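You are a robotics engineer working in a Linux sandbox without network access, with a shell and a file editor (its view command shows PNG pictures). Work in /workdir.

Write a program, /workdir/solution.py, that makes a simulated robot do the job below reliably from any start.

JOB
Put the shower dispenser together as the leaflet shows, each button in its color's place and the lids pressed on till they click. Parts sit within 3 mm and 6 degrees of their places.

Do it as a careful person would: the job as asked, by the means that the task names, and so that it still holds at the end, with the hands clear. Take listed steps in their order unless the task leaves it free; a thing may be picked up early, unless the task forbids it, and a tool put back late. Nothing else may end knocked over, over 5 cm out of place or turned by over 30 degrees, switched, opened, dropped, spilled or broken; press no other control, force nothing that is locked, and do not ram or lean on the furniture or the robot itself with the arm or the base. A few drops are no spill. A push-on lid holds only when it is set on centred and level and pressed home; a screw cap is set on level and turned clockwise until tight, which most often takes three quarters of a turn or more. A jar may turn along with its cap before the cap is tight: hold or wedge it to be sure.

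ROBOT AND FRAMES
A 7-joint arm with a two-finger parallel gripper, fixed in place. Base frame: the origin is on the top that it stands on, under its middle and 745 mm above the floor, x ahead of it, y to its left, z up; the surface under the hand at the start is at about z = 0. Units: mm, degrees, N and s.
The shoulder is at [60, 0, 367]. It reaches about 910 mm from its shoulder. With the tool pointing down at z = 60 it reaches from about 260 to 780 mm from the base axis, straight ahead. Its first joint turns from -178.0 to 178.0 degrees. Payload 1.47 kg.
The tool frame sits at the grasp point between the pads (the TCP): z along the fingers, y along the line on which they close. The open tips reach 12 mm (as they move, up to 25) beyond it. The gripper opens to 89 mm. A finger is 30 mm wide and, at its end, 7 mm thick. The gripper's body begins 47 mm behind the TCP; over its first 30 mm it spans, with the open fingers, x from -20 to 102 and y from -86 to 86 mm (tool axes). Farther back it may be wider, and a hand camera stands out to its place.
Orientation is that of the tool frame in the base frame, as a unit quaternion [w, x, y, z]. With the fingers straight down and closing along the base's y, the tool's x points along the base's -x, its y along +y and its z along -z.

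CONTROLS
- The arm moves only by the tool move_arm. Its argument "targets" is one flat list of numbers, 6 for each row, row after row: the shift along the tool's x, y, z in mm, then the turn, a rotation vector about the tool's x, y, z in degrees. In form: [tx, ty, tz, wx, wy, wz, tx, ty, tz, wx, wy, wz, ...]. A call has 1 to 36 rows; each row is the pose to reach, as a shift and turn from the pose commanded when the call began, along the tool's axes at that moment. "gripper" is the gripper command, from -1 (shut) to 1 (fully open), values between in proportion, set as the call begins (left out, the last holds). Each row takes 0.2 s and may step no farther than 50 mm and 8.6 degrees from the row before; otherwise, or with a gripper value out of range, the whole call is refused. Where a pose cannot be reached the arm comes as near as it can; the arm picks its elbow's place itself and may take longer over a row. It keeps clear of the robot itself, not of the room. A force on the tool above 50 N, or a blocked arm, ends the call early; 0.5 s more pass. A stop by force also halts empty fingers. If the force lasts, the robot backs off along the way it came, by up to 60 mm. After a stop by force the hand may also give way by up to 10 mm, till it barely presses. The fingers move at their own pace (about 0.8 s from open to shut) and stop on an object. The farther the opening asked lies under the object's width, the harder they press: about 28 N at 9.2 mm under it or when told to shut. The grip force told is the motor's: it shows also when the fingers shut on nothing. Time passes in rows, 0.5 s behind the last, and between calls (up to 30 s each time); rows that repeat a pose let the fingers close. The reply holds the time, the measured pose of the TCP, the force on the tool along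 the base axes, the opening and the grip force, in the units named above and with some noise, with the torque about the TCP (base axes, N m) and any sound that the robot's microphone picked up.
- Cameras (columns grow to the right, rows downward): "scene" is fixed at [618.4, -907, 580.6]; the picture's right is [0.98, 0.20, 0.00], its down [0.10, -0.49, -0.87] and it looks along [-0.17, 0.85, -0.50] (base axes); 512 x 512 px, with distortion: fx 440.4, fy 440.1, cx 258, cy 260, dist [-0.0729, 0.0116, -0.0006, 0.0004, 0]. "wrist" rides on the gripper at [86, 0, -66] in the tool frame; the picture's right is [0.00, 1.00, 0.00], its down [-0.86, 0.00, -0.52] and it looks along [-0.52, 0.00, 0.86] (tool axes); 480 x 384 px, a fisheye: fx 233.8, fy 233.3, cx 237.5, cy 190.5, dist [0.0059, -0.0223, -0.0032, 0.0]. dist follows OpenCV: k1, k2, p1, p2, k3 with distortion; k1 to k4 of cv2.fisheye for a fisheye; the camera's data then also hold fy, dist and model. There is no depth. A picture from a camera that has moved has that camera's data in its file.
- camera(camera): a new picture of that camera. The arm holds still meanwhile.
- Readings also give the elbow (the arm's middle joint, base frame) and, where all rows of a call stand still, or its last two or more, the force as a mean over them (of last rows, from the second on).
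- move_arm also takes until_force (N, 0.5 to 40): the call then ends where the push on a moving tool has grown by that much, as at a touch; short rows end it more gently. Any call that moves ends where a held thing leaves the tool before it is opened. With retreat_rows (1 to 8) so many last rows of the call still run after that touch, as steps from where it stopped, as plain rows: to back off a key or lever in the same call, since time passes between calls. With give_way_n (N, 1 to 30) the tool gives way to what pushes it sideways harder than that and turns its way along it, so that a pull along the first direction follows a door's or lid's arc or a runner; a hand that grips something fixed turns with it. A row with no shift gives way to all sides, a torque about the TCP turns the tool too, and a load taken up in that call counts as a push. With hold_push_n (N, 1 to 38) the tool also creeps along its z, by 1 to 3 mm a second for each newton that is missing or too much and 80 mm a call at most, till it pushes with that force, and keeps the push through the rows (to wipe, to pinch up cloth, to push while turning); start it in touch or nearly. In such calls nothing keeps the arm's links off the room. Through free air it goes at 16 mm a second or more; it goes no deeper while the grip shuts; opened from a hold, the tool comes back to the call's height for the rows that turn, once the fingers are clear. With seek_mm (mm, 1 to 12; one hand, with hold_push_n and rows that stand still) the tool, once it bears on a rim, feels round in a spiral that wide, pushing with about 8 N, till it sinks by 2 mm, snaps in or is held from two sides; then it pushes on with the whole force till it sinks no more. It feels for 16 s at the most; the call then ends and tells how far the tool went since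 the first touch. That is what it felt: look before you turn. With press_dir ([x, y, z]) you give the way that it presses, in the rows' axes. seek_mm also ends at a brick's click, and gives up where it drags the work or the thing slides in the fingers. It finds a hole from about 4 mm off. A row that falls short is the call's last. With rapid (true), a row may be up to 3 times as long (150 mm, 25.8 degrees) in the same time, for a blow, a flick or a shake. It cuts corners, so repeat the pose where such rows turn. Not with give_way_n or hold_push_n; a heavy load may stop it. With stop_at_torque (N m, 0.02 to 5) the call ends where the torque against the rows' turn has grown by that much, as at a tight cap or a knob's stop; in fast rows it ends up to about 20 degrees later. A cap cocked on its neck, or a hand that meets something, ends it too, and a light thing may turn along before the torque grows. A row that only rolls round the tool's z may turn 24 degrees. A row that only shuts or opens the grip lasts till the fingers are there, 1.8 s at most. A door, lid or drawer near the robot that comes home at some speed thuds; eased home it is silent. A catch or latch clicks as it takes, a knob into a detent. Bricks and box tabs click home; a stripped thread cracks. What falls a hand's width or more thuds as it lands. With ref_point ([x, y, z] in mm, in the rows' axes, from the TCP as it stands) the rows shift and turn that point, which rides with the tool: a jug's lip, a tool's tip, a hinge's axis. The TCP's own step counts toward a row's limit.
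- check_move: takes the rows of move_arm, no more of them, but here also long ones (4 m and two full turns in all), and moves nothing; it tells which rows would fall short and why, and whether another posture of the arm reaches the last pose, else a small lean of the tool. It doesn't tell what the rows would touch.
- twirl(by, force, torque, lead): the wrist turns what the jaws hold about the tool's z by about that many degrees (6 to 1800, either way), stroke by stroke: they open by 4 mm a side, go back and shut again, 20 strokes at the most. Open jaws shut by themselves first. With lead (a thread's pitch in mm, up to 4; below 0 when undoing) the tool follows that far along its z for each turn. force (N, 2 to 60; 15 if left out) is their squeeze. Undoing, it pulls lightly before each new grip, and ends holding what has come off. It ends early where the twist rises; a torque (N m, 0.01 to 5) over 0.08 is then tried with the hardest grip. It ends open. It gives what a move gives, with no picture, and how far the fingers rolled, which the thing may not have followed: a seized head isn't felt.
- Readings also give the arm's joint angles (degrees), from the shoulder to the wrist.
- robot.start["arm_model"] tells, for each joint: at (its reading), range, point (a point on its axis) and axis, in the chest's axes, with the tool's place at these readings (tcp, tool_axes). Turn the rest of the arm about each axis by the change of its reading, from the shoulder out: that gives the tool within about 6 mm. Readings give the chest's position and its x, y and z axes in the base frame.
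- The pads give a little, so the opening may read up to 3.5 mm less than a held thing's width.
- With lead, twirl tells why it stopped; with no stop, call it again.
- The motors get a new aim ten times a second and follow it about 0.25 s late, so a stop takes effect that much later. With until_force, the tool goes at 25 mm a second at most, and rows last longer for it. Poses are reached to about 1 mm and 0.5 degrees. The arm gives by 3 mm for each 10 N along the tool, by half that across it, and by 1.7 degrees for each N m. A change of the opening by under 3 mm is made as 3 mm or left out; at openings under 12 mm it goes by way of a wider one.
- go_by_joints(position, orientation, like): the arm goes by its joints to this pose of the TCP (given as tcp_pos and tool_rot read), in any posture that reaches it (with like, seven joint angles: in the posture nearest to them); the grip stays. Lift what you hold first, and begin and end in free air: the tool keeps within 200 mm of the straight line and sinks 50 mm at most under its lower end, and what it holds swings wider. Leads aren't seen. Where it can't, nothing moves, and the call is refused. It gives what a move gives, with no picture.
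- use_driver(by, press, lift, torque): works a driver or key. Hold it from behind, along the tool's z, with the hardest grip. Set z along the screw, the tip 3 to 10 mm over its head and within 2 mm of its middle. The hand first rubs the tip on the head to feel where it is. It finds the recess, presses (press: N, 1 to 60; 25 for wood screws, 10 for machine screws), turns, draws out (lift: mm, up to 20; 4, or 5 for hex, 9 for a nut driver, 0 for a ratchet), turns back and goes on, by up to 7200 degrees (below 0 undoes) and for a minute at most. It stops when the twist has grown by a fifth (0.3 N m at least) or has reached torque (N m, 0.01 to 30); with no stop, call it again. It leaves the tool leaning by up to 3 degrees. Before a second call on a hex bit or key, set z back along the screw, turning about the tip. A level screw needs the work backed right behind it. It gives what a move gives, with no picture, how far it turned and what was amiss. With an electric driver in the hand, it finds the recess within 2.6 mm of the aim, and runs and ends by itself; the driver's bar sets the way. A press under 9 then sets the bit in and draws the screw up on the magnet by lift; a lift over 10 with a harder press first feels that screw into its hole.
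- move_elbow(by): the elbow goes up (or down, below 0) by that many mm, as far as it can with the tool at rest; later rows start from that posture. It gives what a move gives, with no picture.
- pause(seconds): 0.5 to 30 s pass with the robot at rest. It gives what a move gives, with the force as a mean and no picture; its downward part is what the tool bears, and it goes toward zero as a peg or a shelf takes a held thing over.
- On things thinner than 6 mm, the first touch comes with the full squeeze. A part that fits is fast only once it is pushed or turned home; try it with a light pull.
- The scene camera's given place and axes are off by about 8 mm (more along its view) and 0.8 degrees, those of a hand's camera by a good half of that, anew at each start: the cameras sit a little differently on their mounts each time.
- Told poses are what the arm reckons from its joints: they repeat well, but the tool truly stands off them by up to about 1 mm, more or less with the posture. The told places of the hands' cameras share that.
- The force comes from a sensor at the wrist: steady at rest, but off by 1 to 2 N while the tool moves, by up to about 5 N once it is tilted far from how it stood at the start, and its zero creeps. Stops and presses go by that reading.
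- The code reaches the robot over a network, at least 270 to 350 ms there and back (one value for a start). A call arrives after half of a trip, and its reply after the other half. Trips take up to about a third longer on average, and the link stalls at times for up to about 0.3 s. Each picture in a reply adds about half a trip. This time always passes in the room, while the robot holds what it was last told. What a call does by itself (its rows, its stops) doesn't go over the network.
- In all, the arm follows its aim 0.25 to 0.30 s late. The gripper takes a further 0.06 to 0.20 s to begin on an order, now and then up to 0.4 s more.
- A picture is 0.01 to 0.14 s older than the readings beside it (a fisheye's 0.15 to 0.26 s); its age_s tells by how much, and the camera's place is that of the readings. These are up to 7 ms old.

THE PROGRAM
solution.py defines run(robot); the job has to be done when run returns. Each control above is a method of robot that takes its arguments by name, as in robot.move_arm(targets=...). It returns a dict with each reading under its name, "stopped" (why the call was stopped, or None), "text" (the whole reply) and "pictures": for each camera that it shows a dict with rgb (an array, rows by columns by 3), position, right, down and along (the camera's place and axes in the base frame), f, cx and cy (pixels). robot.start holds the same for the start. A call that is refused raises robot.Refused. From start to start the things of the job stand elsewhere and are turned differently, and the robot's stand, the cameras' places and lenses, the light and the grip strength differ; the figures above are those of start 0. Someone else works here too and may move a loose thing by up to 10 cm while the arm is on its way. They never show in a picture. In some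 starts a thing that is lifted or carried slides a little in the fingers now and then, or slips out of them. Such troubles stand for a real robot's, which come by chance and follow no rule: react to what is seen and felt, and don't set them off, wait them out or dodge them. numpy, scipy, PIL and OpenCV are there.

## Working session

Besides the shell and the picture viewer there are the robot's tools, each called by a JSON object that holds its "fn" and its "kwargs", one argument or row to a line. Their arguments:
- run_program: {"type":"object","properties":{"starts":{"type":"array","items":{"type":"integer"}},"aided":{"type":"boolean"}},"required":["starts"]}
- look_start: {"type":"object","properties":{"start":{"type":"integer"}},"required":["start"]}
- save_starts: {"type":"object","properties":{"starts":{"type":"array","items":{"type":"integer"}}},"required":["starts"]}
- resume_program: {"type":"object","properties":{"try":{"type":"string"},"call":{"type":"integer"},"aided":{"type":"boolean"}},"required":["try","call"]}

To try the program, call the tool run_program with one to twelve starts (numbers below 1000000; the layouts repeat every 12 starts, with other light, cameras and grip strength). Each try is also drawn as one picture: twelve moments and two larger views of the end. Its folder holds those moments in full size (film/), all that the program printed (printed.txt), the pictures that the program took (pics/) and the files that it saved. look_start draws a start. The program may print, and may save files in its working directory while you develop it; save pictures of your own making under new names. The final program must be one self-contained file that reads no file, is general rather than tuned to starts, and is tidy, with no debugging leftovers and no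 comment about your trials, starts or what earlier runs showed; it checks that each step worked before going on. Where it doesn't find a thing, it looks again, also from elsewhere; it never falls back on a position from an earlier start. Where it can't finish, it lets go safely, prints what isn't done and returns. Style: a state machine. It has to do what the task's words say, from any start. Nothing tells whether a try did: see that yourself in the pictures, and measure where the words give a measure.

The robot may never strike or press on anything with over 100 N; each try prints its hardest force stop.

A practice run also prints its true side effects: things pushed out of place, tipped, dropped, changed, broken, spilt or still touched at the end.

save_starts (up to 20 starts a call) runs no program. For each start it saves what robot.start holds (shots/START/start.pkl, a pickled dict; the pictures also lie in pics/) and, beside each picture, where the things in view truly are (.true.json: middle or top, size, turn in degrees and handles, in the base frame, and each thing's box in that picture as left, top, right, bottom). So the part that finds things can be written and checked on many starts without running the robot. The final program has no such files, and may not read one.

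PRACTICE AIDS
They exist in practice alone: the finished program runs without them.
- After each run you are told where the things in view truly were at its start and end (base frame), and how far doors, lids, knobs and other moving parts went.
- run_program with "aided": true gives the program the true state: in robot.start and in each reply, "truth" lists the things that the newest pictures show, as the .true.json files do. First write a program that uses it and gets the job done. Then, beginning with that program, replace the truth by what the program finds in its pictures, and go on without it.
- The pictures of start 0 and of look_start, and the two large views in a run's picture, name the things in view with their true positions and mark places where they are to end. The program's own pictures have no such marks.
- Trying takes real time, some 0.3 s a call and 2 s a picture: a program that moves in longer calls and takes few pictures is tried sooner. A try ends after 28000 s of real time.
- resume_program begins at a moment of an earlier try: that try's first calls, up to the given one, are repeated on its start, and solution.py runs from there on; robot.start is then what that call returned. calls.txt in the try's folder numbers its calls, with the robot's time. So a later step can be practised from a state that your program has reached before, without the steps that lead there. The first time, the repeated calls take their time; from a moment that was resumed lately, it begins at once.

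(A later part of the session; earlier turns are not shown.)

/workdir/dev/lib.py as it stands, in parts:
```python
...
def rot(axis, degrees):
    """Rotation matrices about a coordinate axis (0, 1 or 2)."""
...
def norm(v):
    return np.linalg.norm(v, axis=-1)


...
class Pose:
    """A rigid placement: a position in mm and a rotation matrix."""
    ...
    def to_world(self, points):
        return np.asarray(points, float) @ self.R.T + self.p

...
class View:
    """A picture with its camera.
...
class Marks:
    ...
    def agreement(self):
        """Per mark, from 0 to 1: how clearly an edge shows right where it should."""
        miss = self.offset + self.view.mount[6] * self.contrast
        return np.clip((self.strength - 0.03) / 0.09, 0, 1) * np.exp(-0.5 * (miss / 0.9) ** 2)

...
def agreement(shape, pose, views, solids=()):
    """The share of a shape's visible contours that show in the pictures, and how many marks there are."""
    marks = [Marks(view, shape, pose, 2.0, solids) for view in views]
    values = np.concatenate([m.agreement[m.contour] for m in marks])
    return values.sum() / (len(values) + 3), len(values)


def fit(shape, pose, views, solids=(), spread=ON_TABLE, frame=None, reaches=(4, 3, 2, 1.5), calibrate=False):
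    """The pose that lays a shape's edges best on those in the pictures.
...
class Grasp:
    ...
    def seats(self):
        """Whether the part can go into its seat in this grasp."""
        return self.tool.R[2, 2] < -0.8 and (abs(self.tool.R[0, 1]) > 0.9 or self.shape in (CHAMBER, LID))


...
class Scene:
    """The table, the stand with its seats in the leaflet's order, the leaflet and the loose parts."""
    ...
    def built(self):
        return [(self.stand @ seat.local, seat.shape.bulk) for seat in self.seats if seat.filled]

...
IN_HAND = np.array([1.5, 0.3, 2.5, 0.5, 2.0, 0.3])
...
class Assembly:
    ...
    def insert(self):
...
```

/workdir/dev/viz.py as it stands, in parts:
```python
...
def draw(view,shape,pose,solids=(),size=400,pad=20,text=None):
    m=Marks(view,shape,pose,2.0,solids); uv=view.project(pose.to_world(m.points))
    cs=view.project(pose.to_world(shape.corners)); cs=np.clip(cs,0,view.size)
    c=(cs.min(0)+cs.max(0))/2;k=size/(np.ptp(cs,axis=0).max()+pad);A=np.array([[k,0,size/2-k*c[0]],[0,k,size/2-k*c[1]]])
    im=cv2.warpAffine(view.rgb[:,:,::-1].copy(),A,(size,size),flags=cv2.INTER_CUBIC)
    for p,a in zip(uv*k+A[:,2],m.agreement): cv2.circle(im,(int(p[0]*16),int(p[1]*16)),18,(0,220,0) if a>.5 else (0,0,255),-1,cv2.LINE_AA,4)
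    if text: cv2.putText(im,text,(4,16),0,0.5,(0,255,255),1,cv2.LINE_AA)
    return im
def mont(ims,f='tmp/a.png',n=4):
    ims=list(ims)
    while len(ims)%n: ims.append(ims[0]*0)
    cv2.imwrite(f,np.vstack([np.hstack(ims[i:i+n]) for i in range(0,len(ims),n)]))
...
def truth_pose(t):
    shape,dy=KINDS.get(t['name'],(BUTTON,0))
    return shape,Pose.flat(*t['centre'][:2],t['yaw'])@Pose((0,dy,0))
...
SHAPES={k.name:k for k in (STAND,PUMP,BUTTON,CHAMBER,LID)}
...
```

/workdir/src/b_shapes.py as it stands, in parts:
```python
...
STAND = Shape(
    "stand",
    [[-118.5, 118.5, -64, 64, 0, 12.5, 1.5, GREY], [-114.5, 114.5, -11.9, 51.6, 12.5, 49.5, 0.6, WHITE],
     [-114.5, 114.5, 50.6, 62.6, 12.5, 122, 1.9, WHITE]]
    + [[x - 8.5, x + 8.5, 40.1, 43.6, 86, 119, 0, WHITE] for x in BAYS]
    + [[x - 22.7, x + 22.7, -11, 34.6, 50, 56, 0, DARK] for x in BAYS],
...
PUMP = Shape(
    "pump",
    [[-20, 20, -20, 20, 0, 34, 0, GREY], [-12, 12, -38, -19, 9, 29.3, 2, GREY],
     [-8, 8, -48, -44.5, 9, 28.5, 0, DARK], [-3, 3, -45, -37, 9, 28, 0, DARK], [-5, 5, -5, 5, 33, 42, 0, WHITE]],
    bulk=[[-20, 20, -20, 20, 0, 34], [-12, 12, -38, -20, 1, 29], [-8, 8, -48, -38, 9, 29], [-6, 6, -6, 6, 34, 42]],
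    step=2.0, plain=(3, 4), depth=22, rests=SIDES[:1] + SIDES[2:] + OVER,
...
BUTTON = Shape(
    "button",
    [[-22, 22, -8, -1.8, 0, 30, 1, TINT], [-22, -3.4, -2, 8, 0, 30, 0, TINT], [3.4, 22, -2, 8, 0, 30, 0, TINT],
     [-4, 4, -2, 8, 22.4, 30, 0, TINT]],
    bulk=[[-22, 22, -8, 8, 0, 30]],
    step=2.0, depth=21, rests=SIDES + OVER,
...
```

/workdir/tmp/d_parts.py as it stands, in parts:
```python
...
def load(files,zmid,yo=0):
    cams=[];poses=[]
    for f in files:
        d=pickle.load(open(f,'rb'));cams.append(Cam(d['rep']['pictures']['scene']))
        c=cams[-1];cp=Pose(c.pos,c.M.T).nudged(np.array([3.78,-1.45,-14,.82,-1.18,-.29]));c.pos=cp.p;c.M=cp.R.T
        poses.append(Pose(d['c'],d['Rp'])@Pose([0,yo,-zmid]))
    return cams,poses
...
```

View /workdir/tmp/a.png

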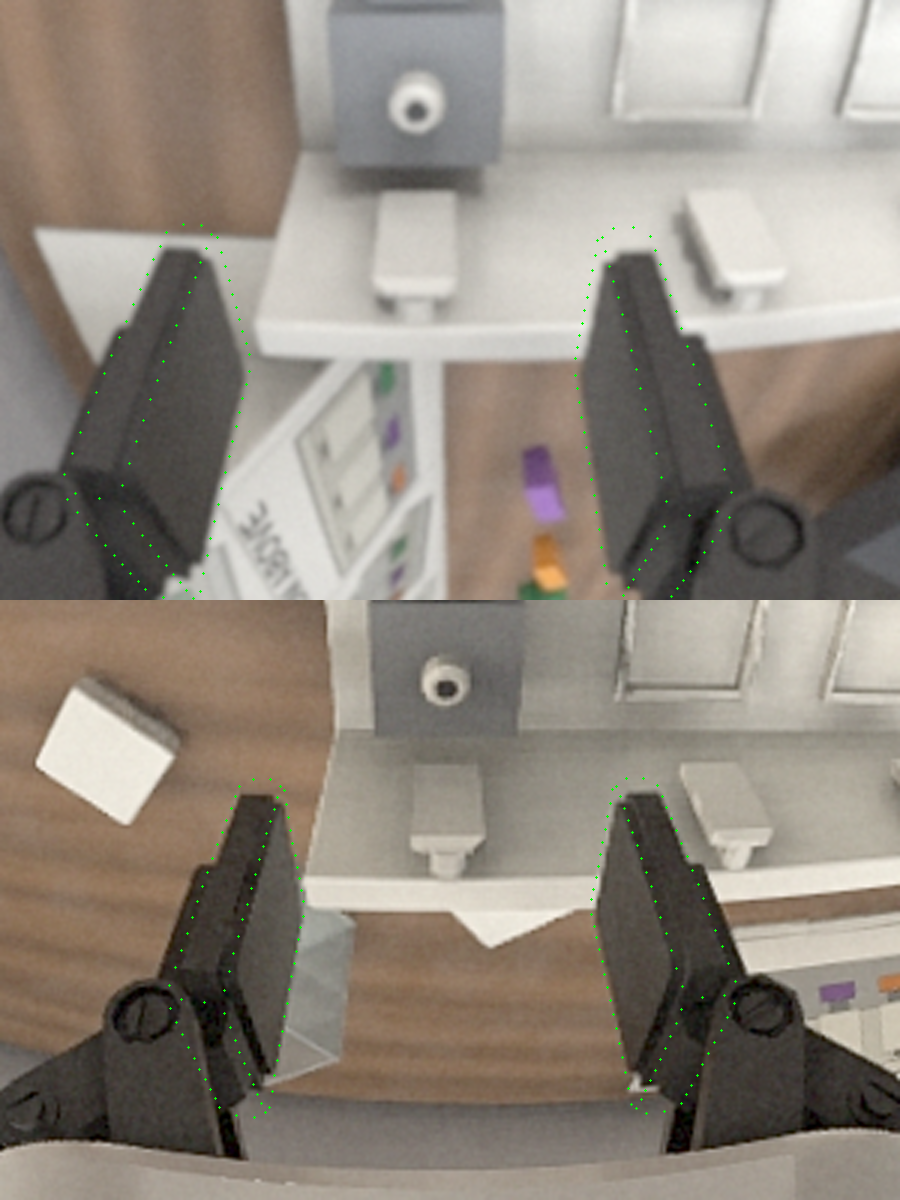

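```bash
cd /workdir && export OMP_NUM_THREADS=1 && cat > dev/t21.py <<'E'
import sys,re; sys.path.insert(0,'/workdir/dev')
from viz import *
np.set_printoptions(precision=1)
CEN={'pump':[0,-14,21],'button':[0,0,15],'chamber':[0,5,45],'lid':[0,0,10.7]}
sets=pickle.load(open('dev/calib.pkl','rb')); R=[]; ims=[]
for run,d in sets.items():
    L=pickle.load(open(f'runs/{run}/log.pkl','rb'))[:110 if '019' in run else 222 if '16' in run else 56]; out=''
    for k,e in enumerate(L[:-2]):
        if e['where'][0]=='carry' and L[k-1]['where'][0]=='pick' and L[k+2]['load'] and L[k+2]['where'][0] in('insert','sight_seat'):
            name=e['load'][0]; sh=SHAPES[name]; N=Pose(*e['load'][1]); row=[]
            for x in L[k:k+3]:
                v=View(x['pic'],x['opening'],d['mount2']); H=v.tool@N
                F=fit(sh,H,[v],spread=IN_HAND,frame=v.tool@Pose((0,0,12)),reaches=(3,2,1.5))
                t=min([t for t in x['truth'] if truth_pose(t)[0] is sh and t['name']!='leaflet'],key=lambda t:norm(np.array(t['centre'])-H.p),default=None)
                if t: row.append([(np.array(t['centre'])-P.to_world(CEN[name]))@rot(2,P.yaw) for P in (H,F)])
            if not row: continue
            row=np.array(row); a=row.mean(0)
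            if name=='button' and len(ims)<8 and run[-2:] in('16','12','17','14') and not (run[-2:] in('12','16') and sum(r[2]==run and r[0]==name for r in R)>1): ims.append(draw(v,sh,F,size=380,text=f'{run[-2:]}:{k} {a[1]}'))
            if norm(a[0])<8: R.append((name,a,run)); out+=f' {name[0]}{a[0][1:]}{a[1][1:]}'
    print(run[4:],out)
for n in CEN:
    a=np.array([h for m,h,_ in R if m==n])
    if len(a): print(n,len(a),'nominal',a[:,0].mean(0),a[:,0].std(0),'vision',a[:,1].mean(0),a[:,1].std(0))
mont(ims)
E
python dev/t21.py
```

```text
start0  p[0.2 0.2][-0.3 -0.4] p[ 0.7 -0.2][-0.4 -0.4] p[-0.5  0.4][-0.3 -0.3] b[0.7 0.3][ 0.1 -0.4] b[-1.4 -0.4][-1.5 -0.1] b[0.3 0.7][-0.4 -0.2] c[ 0.6 -0. ][-0.7 -0.1] c[-0.2  0.8][-0.7  0.3]
start1  p[-0.5 -0.9][-0.6 -1.4] p[-0.4 -1.1][-0.3 -1.6] p[-2.1 -0.6][-0.6 -1.3] b[-1.7 -0.8][-0.9 -1.5] b[-2.4 -0. ][-0.9 -1.5] b[ 0.1 -1.8][ 0.4 -1.2] c[-1.6 -1.2][-0.7 -1.4] c[-1.   0.2][-1.2 -0.1] c[-0.3 -1. ][-0.4 -0.9] l[-0.2 -0.2][-0.2 -1.3]
start12  p[-0.6 -0.2][-0.3 -0.8] p[-0.  -1.7][-0.8 -1.8] p[-1.   0.4][-0.7 -0.2] b[ 0.3 -0.1][-0.3 -0.3] b[-0.7 -0.2][-1.  -0.3] b[ 0.5 -2.4][ 0.2 -1.1]
start13  p[-0.8 -0.8][-1.3 -1. ] p[0.1 0.2][-0.7 -1. ] p[-1.2 -0.3][-1.2 -1.3] b[-1.   0.2][-1.3 -0.6] b[-1.3 -1.4][-1.  -1.6] b[-0.2 -0.2][-0.7 -0.4]
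start14  p[-0.9  0.3][-0.3 -0.4] p[-0.6 -0.2][-0.2 -0.6] p[-1.1  0.5][-0.4 -0.2] b[-0.5 -0.1][-0.9  0.2] b[-0.3 -0.6][ 0.5 -0.2]
start15  p[-0.7 -0.8][-0.4 -1.3] p[-0.1 -1.2][-0.7 -1.2] p[0.  0.3][-0.2  0.4] b[-1.   0.4][-0.5 -0.9] b[-0.8  0. ][-1.1 -0.2]
start16  p[-0.2 -1.1][ 0.2 -1.7] p[-0.7 -1. ][ 0.1 -3. ] p[-0.5 -2. ][ 0.2 -3. ] p[-0.7 -0.6][ 0.1 -2.2] b[ 0.5 -0.9][ 0.7 -2.6] b[ 0.1 -1.2][ 0.3 -2.6] b[ 0.3 -0.3][ 0.4 -0.2] c[ 0.4 -0.5][-0.2 -1.6]
start17  p[-1.8 -1.6][-0.9 -2.4] p[-0.1 -0.7][-0.1 -1.9] p[-0.6 -0.9][-0.8 -1.9] b[-1.  -0.3][-0.9 -1.7] b[ 0.8 -0.5][ 0.6 -2.5]
pump 25 nominal [-0.1 -0.6 -0.5] [0.3 0.6 0.7] vision [-0.  -0.4 -1.2] [0.3 0.4 0.9]
button 21 nominal [-0.1 -0.4 -0.5] [0.3 0.9 0.7] vision [-0.1 -0.4 -1. ] [0.3 0.7 0.9]
chamber 6 nominal [-0.1 -0.3 -0.3] [0.2 0.8 0.7] vision [-0.  -0.7 -0.6] [0.1 0.3 0.7]
lid 1 nominal [ 1.1 -0.2 -0.2] [0. 0. 0.] vision [ 0.4 -0.2 -1.3] [0. 0. 0.]
```

View /workdir/tmp/a.png

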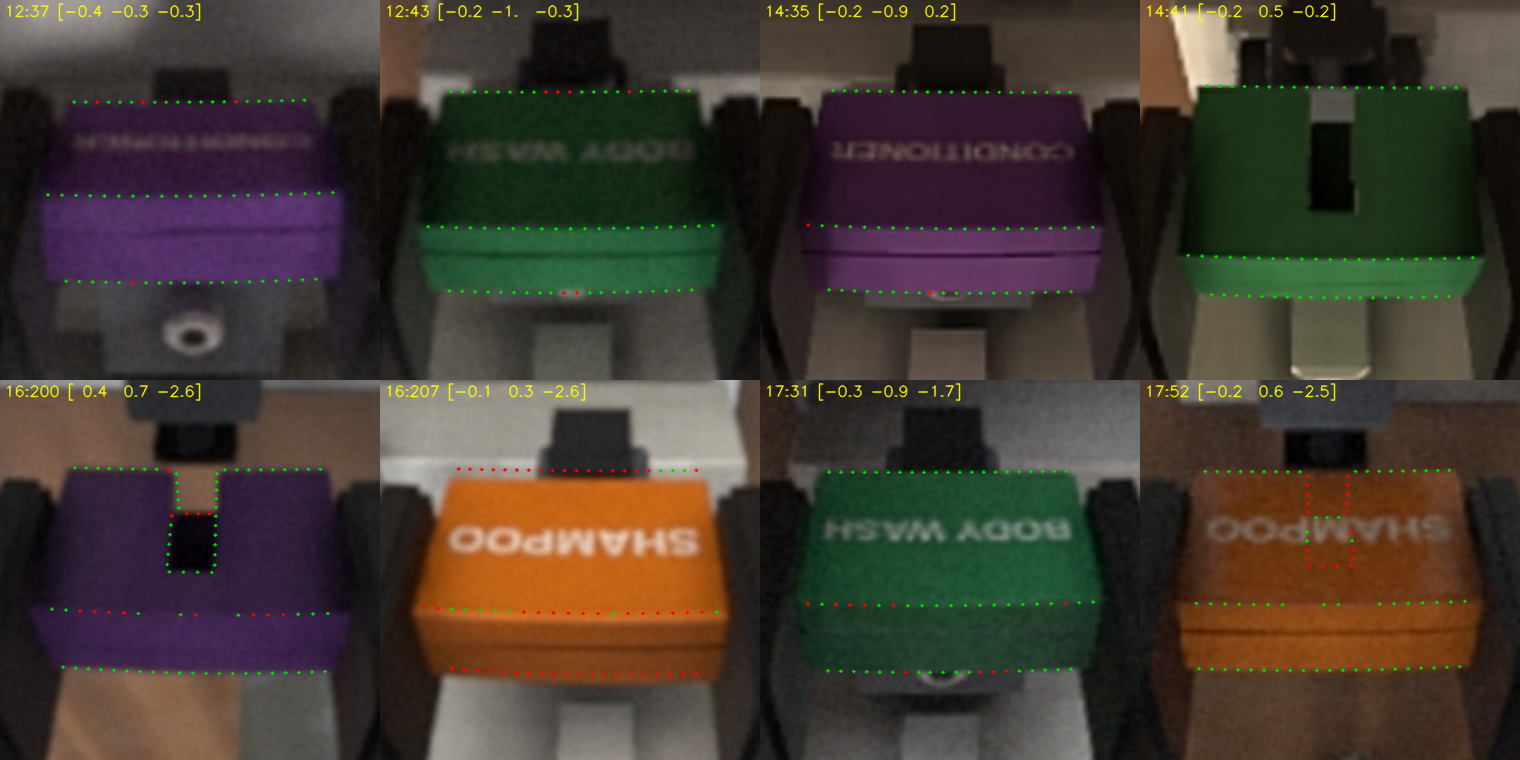

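```bash
cd /workdir && export OMP_NUM_THREADS=1 && cat > dev/t22.py <<'E'
import sys,re; sys.path.insert(0,'/workdir/dev')
from viz import *
np.set_printoptions(precision=1)
CEN={'pump':[0,-14,21],'button':[0,0,15],'chamber':[0,5,45],'lid':[0,0,10.7]}
sets=pickle.load(open('dev/calib.pkl','rb')); data=[]
for run,d in sets.items():
    L=pickle.load(open(f'runs/{run}/log.pkl','rb'))[:110 if '019' in run else 222 if '16' in run else 56]
    for k,e in enumerate(L[:-2]):
        if e['where'][0]=='carry' and L[k-1]['where'][0]=='pick' and L[k+2]['load'] and L[k+2]['where'][0] in('insert','sight_seat'): data.append((run,d['mount2'],L[k:k+3]))
pickle.dump(data,open('dev/inserts.pkl','wb'))
def trial(extra,sp,reaches=(3,2,1.5)):
    R=[]
    for run,m,es in data:
        name=es[0]['load'][0]; sh=SHAPES[name]; N=Pose(*es[0]['load'][1]); x=es[2]
        v=View(x['pic'],x['opening']+extra,m); H=v.tool@N; sc=Scene(); sc.stand=Pose(*x['stand'])
        for s,f in zip(sc.seats,x['filled']): s.filled=f
        F=fit(sh,H,[v],[(sc.stand,STAND.opaque[:3])],spread=np.array(sp),frame=v.tool@Pose((0,0,12)),reaches=reaches); a=agreement(sh,F,[v],[(sc.stand,STAND.opaque[:3])])[0]
        S=fit(STAND,sc.stand,[v],sc.built()+[(F,sh.bulk)],spread=np.array([2,2,.4,.1,.1,.6]))
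        t=min([t for t in x['truth'] if truth_pose(t)[0] is sh and t['name']!='leaflet'],key=lambda t:norm(np.array(t['centre'])-H.p),default=None); ts=[t for t in x['truth'] if 'stand' in t['name']]
        if not t or not ts: continue
        dh=(np.array(t['centre'])-F.to_world(CEN[name]))@S.R; ds=(np.array(ts[0]['centre'])-S.to_world([0,0,61]))@S.R
        if norm(dh)>5: continue
        dp=ds
        if name=='button':
            T=S@sc.seats[x['seat']%3].local; P=fit(PUMP,T,[v],[(F,BUTTON.bulk),(S,STAND.opaque[:3])],spread=np.array([1,1,.4,.3,.3,1.5]),frame=T,reaches=(3,2,1.5))
            t=min([t for t in x['truth'] if t['name']=='pump'],key=lambda t:norm(np.array(t['centre'])-T.p)); dp=(np.array(t['centre'])-P.to_world(CEN['pump']))@S.R
        R.append((name,dh-ds,dh-dp,a))
    print(extra,sp)
    for n in ('pump','button','chamber'):
        a=np.array([(h,s) for m,h,s,_ in R if m==n]); g=[x[3] for x in R if x[0]==n]
        print('  ',n,len(a),'rel stand',a[:,0].mean(0),a[:,0].std(0),*(['rel pump',a[:,1].mean(0),a[:,1].std(0)] if n=='button' else []),'agree',np.round([min(g),np.mean(g)],2))
trial(0,[1.5,.3,2.5,.5,2,.3]); trial(5,[1.5,.3,2.5,.5,2,.3]); trial(5,[1.5,.3,.6,.5,1,.3]); trial(5,[1.5,.3,.2,.5,1,.3]); trial(0,[1.5,.3,.2,.5,1,.3])
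E
python dev/t22.py
```

```text
0 [1.5, 0.3, 2.5, 0.5, 2, 0.3]
   pump 25 rel stand [-0.3 -0.1 -0.6] [0.7 0.5 1. ] agree [0.2 0.7]
   button 21 rel stand [-0.2 -0.5 -0.3] [0.9 0.9 0.8] rel pump [ 0.1 -0.1 -0.2] [0.7 1.  0.8] agree [0.1 0.8]
   chamber 6 rel stand [-0.2 -0.8 -0.2] [0.3 0.2 0.7] agree [0.4 0.5]
5 [1.5, 0.3, 2.5, 0.5, 2, 0.3]
   pump 25 rel stand [-0.3 -0.2 -0.6] [0.7 0.5 0.9] agree [0.3 0.7]
   button 21 rel stand [-0.1 -0.9  0.1] [0.9 0.9 0.8] rel pump [ 0.1 -0.6  0.3] [0.7 1.  0.8] agree [0.4 0.8]
   chamber 6 rel stand [-0.3 -0.8 -0.2] [0.3 0.2 0.8] agree [0.4 0.5]
5 [1.5, 0.3, 0.6, 0.5, 1, 0.3]
   pump 24 rel stand [-0.3 -0.3 -0.3] [0.7 0.5 0.6] agree [0.2 0.7]
   button 21 rel stand [-0.2 -0.9  0.1] [1.  1.1 0.8] rel pump [ 0.1 -0.5  0.2] [0.7 1.1 0.9] agree [0.4 0.8]
   chamber 6 rel stand [-0.4 -0.9 -0.1] [0.5 0.2 0.7] agree [0.4 0.5]
5 [1.5, 0.3, 0.2, 0.5, 1, 0.3]
   pump 24 rel stand [-0.3 -0.4  0. ] [0.7 0.5 0.6] agree [0.2 0.7]
   button 21 rel stand [-0.2 -0.9  0.2] [1.  1.3 1. ] rel pump [ 0.1 -0.6  0.3] [0.7 1.3 1. ] agree [0.4 0.7]
   chamber 6 rel stand [-0.5 -0.9  0.3] [0.5 0.2 0.6] agree [0.3 0.5]
0 [1.5, 0.3, 0.2, 0.5, 1, 0.3]
   pump 24 rel stand [-0.2 -0.4  0. ] [0.7 0.5 0.6] agree [0.1 0.7]
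   button 21 rel stand [-0.2 -0.7  0.2] [1.  1.4 1. ] rel pump [ 0.1 -0.4  0.3] [0.7 1.3 1. ] agree [0.2 0.7]
   chamber 6 rel stand [-0.5 -0.9  0.3] [0.5 0.2 0.6] agree [0.3 0.5]
```

```bash
cd /workdir && ls && wc -l src/*.py dev/dbg.py && cat build.sh && cat src/a_geom.py src/b_shapes.py
```

```text
build.sh
dev
pics
runs
shots
solution.py
src
start0
tmp
  114 src/a_geom.py
  115 src/b_shapes.py
  145 src/c_view.py
  214 src/d_plan.py
  104 src/e_arm.py
  108 src/f_table.py
  116 src/g_fit.py
  111 src/h_find.py
  165 src/i_grasp.py
  167 src/j_scene.py
  383 src/k_job.py
   65 dev/dbg.py
 1807 total
#!/bin/bash
cd /workdir; cat src/[a-z]_*.py > dev/lib.py; cat dev/lib.py "$@" > solution.py
import functools
import heapq
import itertools
import re

import cv2
import numpy as np
from scipy.spatial import cKDTree
from scipy.spatial.transform import Rotation

# ---------------------------------------------------------------- geometry

X, Y, Z = np.eye(3)


def rot(axis, degrees):
    """Rotation matrices about a coordinate axis (0, 1 or 2)."""
    angle = np.radians(np.asarray(degrees, float))
    i, j = (axis + 1) % 3, (axis + 2) % 3
    R = np.zeros(angle.shape + (3, 3))
    R[..., axis, axis] = 1
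    R[..., i, i] = R[..., j, j] = np.cos(angle)
    R[..., j, i] = np.sin(angle)
    R[..., i, j] = -np.sin(angle)
    return R


def turn(vector):
    return Rotation.from_rotvec(vector, degrees=True).as_matrix()


def turn_vector(R):
    return Rotation.from_matrix(R).as_rotvec(degrees=True)


def wrap(degrees):
    return (np.asarray(degrees) + 180.0) % 360.0 - 180.0


def norm(v):
    return np.linalg.norm(v, axis=-1)


def unit(v):
    return v / (norm(v)[..., None] + 1e-12)


class Pose:
    """A rigid placement: a position in mm and a rotation matrix."""

    def __init__(self, p=(0, 0, 0), R=np.eye(3)):
        self.p = np.array(p, float)
        self.R = np.array(R, float)

    @staticmethod
    def flat(x, y, yaw, z=0.0):
        return Pose((x, y, z), rot(2, yaw))

    def __matmul__(self, other):
        return Pose(self.p + self.R @ other.p, self.R @ other.R)

    def inv(self):
        return Pose(-self.R.T @ self.p, self.R.T)

    def to_world(self, points):
        return np.asarray(points, float) @ self.R.T + self.p

    def to_local(self, points):
        return (np.asarray(points, float) - self.p) @ self.R

    def shifted(self, shift):
        return Pose(self.p + shift, self.R)

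    def nudged(self, twist):
        """The pose after a shift and a turn along its own axes."""
        return self @ Pose(twist[:3], turn(twist[3:]))

    def twist_to(self, other):
        step = self.inv() @ other
        return np.concatenate([step.p, turn_vector(step.R)])

    def gap(self, other):
        """Distance in mm and angle in degrees to another pose."""
        twist = self.twist_to(other)
        return norm(twist[:3]), norm(twist[3:])

    @property
    def yaw(self):
        return np.degrees(np.arctan2(self.R[1, 0], self.R[0, 0]))


def box_distance(points, boxes):
    """Signed distance of points to the nearest of some boxes (rows of x0, x1, y0, y1, z0, z1)."""
    lo, hi = boxes[:, 0:6:2], boxes[:, 1:6:2]
    out = np.abs(points[..., None, :] - (lo + hi) / 2) - (hi - lo) / 2
    return (norm(np.maximum(out, 0)) + np.minimum(out.max(-1), 0)).min(-1)


def sight_blocked(points, eye, boxes, grow):
    """Whether the lines from points to an eye cross any of the boxes, grown by some mm."""
    way = (eye - points)[:, None, :]
    way = np.where(np.abs(way) < 1e-9, 1e-9, way)
    a = (boxes[:, 0:6:2] - grow - points[:, None, :]) / way
    b = (boxes[:, 1:6:2] + grow - points[:, None, :]) / way
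    enter, leave = np.minimum(a, b).max(-1), np.maximum(a, b).min(-1)
    return ((enter < leave) & (leave > 0) & (enter < 1)).any(-1)


def box_corners(box):
    return np.array(list(itertools.product(box[0:2], box[2:4], box[4:6])), float)


def grid(*axes):
    return np.stack(np.meshgrid(*axes, indexing="ij"), -1).reshape(-1, len(axes))


# ---------------------------------------------------------------- the kit and the robot's mount


class Shape:
    """A thing made of boxes: rows of x0, x1, y0, y1, z0, z1, edge radius and tone.

    `bulk` bounds it for collisions. Boxes listed in `glass` hide nothing, and those in
    `plain` give no edges. `grips` are the pairs of faces that the fingers can take, as a
    closing axis and the box between them; the tips reach `depth` under its top."""

    def __init__(self, name, boxes, bulk, step=3.0, glass=(), plain=(), lowest=0.0, grips=(), depth=0.0, rests=(),
                 signs=(), symmetry=1):
        self.name = name
        self.boxes = np.array(boxes, float)
        self.bulk = np.array(bulk, float)
        self.opaque = np.delete(self.boxes, list(glass), 0)
        self.grips = [(axis, np.array(box, float)) for axis, box in grips]
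        self.rests = [turn(vector) for vector in [(0, 0, 0), *rests]]
        self.depth, self.signs, self.symmetry = depth, signs, symmetry
        self.corners = np.concatenate([box_corners(box) for box in self.boxes])
        self.middle = (self.corners.min(0) + self.corners.max(0)) / 2
        self.radius = norm(self.corners - self.middle).max()
        self._sample_edges(step, plain, lowest)

    def _sample_edges(self, step, plain, lowest):
        samples = []
        for index, box in enumerate(self.boxes):
            if index in plain:
                continue
            same_tone = self.boxes[(self.boxes[:, 7] == box[7]) & (np.arange(len(self.boxes)) != index)]
            for axis, side1, side2 in itertools.product(range(3), (0, 1), (0, 1)):
                i, j = (axis + 1) % 3, (axis + 2) % 3
                low, high = box[2 * axis] + box[6] + 1, box[2 * axis + 1] - box[6] - 1
                count = int((high - low) // step) + 1
                n1, n2 = np.eye(3)[i] * (2 * side1 - 1), np.eye(3)[j] * (2 * side2 - 1)
                edge = (index * 3 + axis) * 4 + side1 * 2 + side2
                for along in (low + high) / 2 + (np.arange(count) - (count - 1) / 2) * step:
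                    point = np.zeros(3)
                    point[[axis, i, j]] = along, box[2 * i + side1], box[2 * j + side2]
                    probes = point + 0.7 * np.array([n1 - n2, n2 - n1, n1 + n2])
                    if point[2] >= lowest and (not len(same_tone) or (box_distance(probes, same_tone) > 0).all()):
                        samples.append((point, np.eye(3)[axis], n1, n2, box[6], edge))
        self.point, self.tangent, self.n1, self.n2, self.rounding, self.edge = map(np.array, zip(*samples))

    def outline(self, eye):
        """Edge points as seen from an eye, and whether each shows as a line and is a contour."""
        to_eye = eye - self.point
        a, b = (to_eye * self.n1).sum(1), (to_eye * self.n2).sum(1)
        contour = a * b < 0
        normal = unit(np.where(contour[:, None], self.n1 * np.abs(b)[:, None] + self.n2 * np.abs(a)[:, None],
                               self.n1 + self.n2))
        crease = (a > 0) & (b > 0) & (self.rounding < 2)
        return self.point + self.rounding[:, None] * (normal - self.n1 - self.n2), contour | crease, contour

    def resting(self, rest, x, y, yaw):
        """The pose in which it lies on the table in one of its rests, its middle over x, y."""
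        R = rot(2, yaw) @ self.rests[rest]
        middle = R @ self.middle
        return Pose((x - middle[0], y - middle[1], -(self.corners @ R[2]).min()), R)


WHITE, GREY, DARK, CLEAR, TINT, TINT_BACK = range(6)
BAYS = (-78.0, 0.0, 78.0)
SEAT_Y, SEAT_Z = 11.8, 50.0
SIDES = [(90, 0, 0), (-90, 0, 0), (0, 90, 0), (0, -90, 0)]
OVER = [(180, 0, 0)]

STAND = Shape(
    "stand",
    [[-118.5, 118.5, -64, 64, 0, 12.5, 1.5, GREY], [-114.5, 114.5, -11.9, 51.6, 12.5, 49.5, 0.6, WHITE],
     [-114.5, 114.5, 50.6, 62.6, 12.5, 122, 1.9, WHITE]]
    + [[x - 8.5, x + 8.5, 40.1, 43.6, 86, 119, 0, WHITE] for x in BAYS]
    + [[x - 22.7, x + 22.7, -11, 34.6, 50, 56, 0, DARK] for x in BAYS],
    bulk=[[-120, 120, -65, 65, 0, 12], [-114, 114, -12, 51, 0, 50], [-114, 114, 50, 63, 0, 122]]
    + [[x - 8.5, x + 8.5, 39.5, 51, 86, 120] for x in BAYS]
    + [[x - 22.7, x + 22.7, -11, 34.6, 50, 56] for x in BAYS],
    step=4.0, plain=(6, 7, 8), lowest=11.5)
PUMP = Shape(
    "pump",
    [[-20, 20, -20, 20, 0, 34, 0, GREY], [-12, 12, -38, -19, 9, 29.3, 2, GREY],
     [-8, 8, -48, -44.5, 9, 28.5, 0, DARK], [-3, 3, -45, -37, 9, 28, 0, DARK], [-5, 5, -5, 5, 33, 42, 0, WHITE]],
    bulk=[[-20, 20, -20, 20, 0, 34], [-12, 12, -38, -20, 1, 29], [-8, 8, -48, -38, 9, 29], [-6, 6, -6, 6, 34, 42]],
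    step=2.0, plain=(3, 4), depth=22, rests=SIDES[:1] + SIDES[2:] + OVER,
    grips=[(0, [-20, 20, -20, 20, 0, 34]), (1, [-8, 8, -48, 20, 9, 28])])
CHAMBER = Shape(
    "chamber",
    [[-26, 26, -26, 26, 0, 9.3, 0, WHITE], [-26, 26, -26, 26, 9.3, 90, 0, CLEAR],
     [-13.4, -4, 25, 35.4, 0, 35, 0, WHITE], [4, 13.4, 25, 35.4, 0, 35, 0, WHITE]],
    bulk=[[-26, 26, -26, 26, 0, 90], [-13.4, 13.4, 26, 35.4, 0, 35]],
    glass=(1,), depth=28, rests=SIDES + OVER,
    grips=[(0, [-26, 26, -26, 26, 0, 90]), (1, [-26, 26, -26, 26, 38, 90])])
LID = Shape(
    "lid",
    [[-26.5, 26.5, -26.5, 26.5, 6.4, 21.4, 3.5, WHITE], [-21.8, 21.8, -21.8, 21.8, 0, 6.6, 0, GREY]],
    bulk=[[-26.5, 26.5, -26.5, 26.5, 6.8, 21], [-22.7, 22.7, -22.7, 22.7, 0, 7]],
    step=2.5, depth=10, rests=SIDES[:1] + OVER, symmetry=4,
    grips=[(0, [-26.5, 26.5, -24, 24, 9, 19]), (1, [-24, 24, -26.5, 26.5, 9, 19])])
BUTTON = Shape(
    "button",
    [[-22, 22, -8, -1.8, 0, 30, 1, TINT], [-22, -3.4, -2, 8, 0, 30, 0, TINT], [3.4, 22, -2, 8, 0, 30, 0, TINT],
     [-4, 4, -2, 8, 22.4, 30, 0, TINT]],
    bulk=[[-22, 22, -8, 8, 0, 30]],
    step=2.0, depth=21, rests=SIDES + OVER,
    grips=[(0, [-22, 22, -8, 8, 0, 30]), (1, [-22, 22, -8, 8, 0, 30])])

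LEAFLET = Shape("leaflet", [[-210, 210, 0, 2, 0, 301, 0, WHITE]], bulk=[[-216, 216, -6, 30, -3, 308]], step=8.0)
LEAFLET_ON_EASEL = Pose((0, 1, 4), rot(0, -30))
PLAN_BARS = (81.0, 126.0, 170.0)
EASEL = np.array([[-212, 212, 0, 200, 0, 10], [-212, 212, 80, 200, 0, 130], [-212, 212, 130, 200, 0, 265]], float)

# The robot's plate, pedestal, pole with its flange, and foot, in the base frame.
MOUNT = np.array([[-137, 138, -131, 216, 70, 100], [-95, 95, -95, 95, 0, 70], [-128, -78, 147, 197, 100, 1200],
                  [-146, -60, 129, 215, 100, 110], [-35, 123, -63, 63, 100, 170], [0, 120, -60, 60, 170, 400]], float)
```

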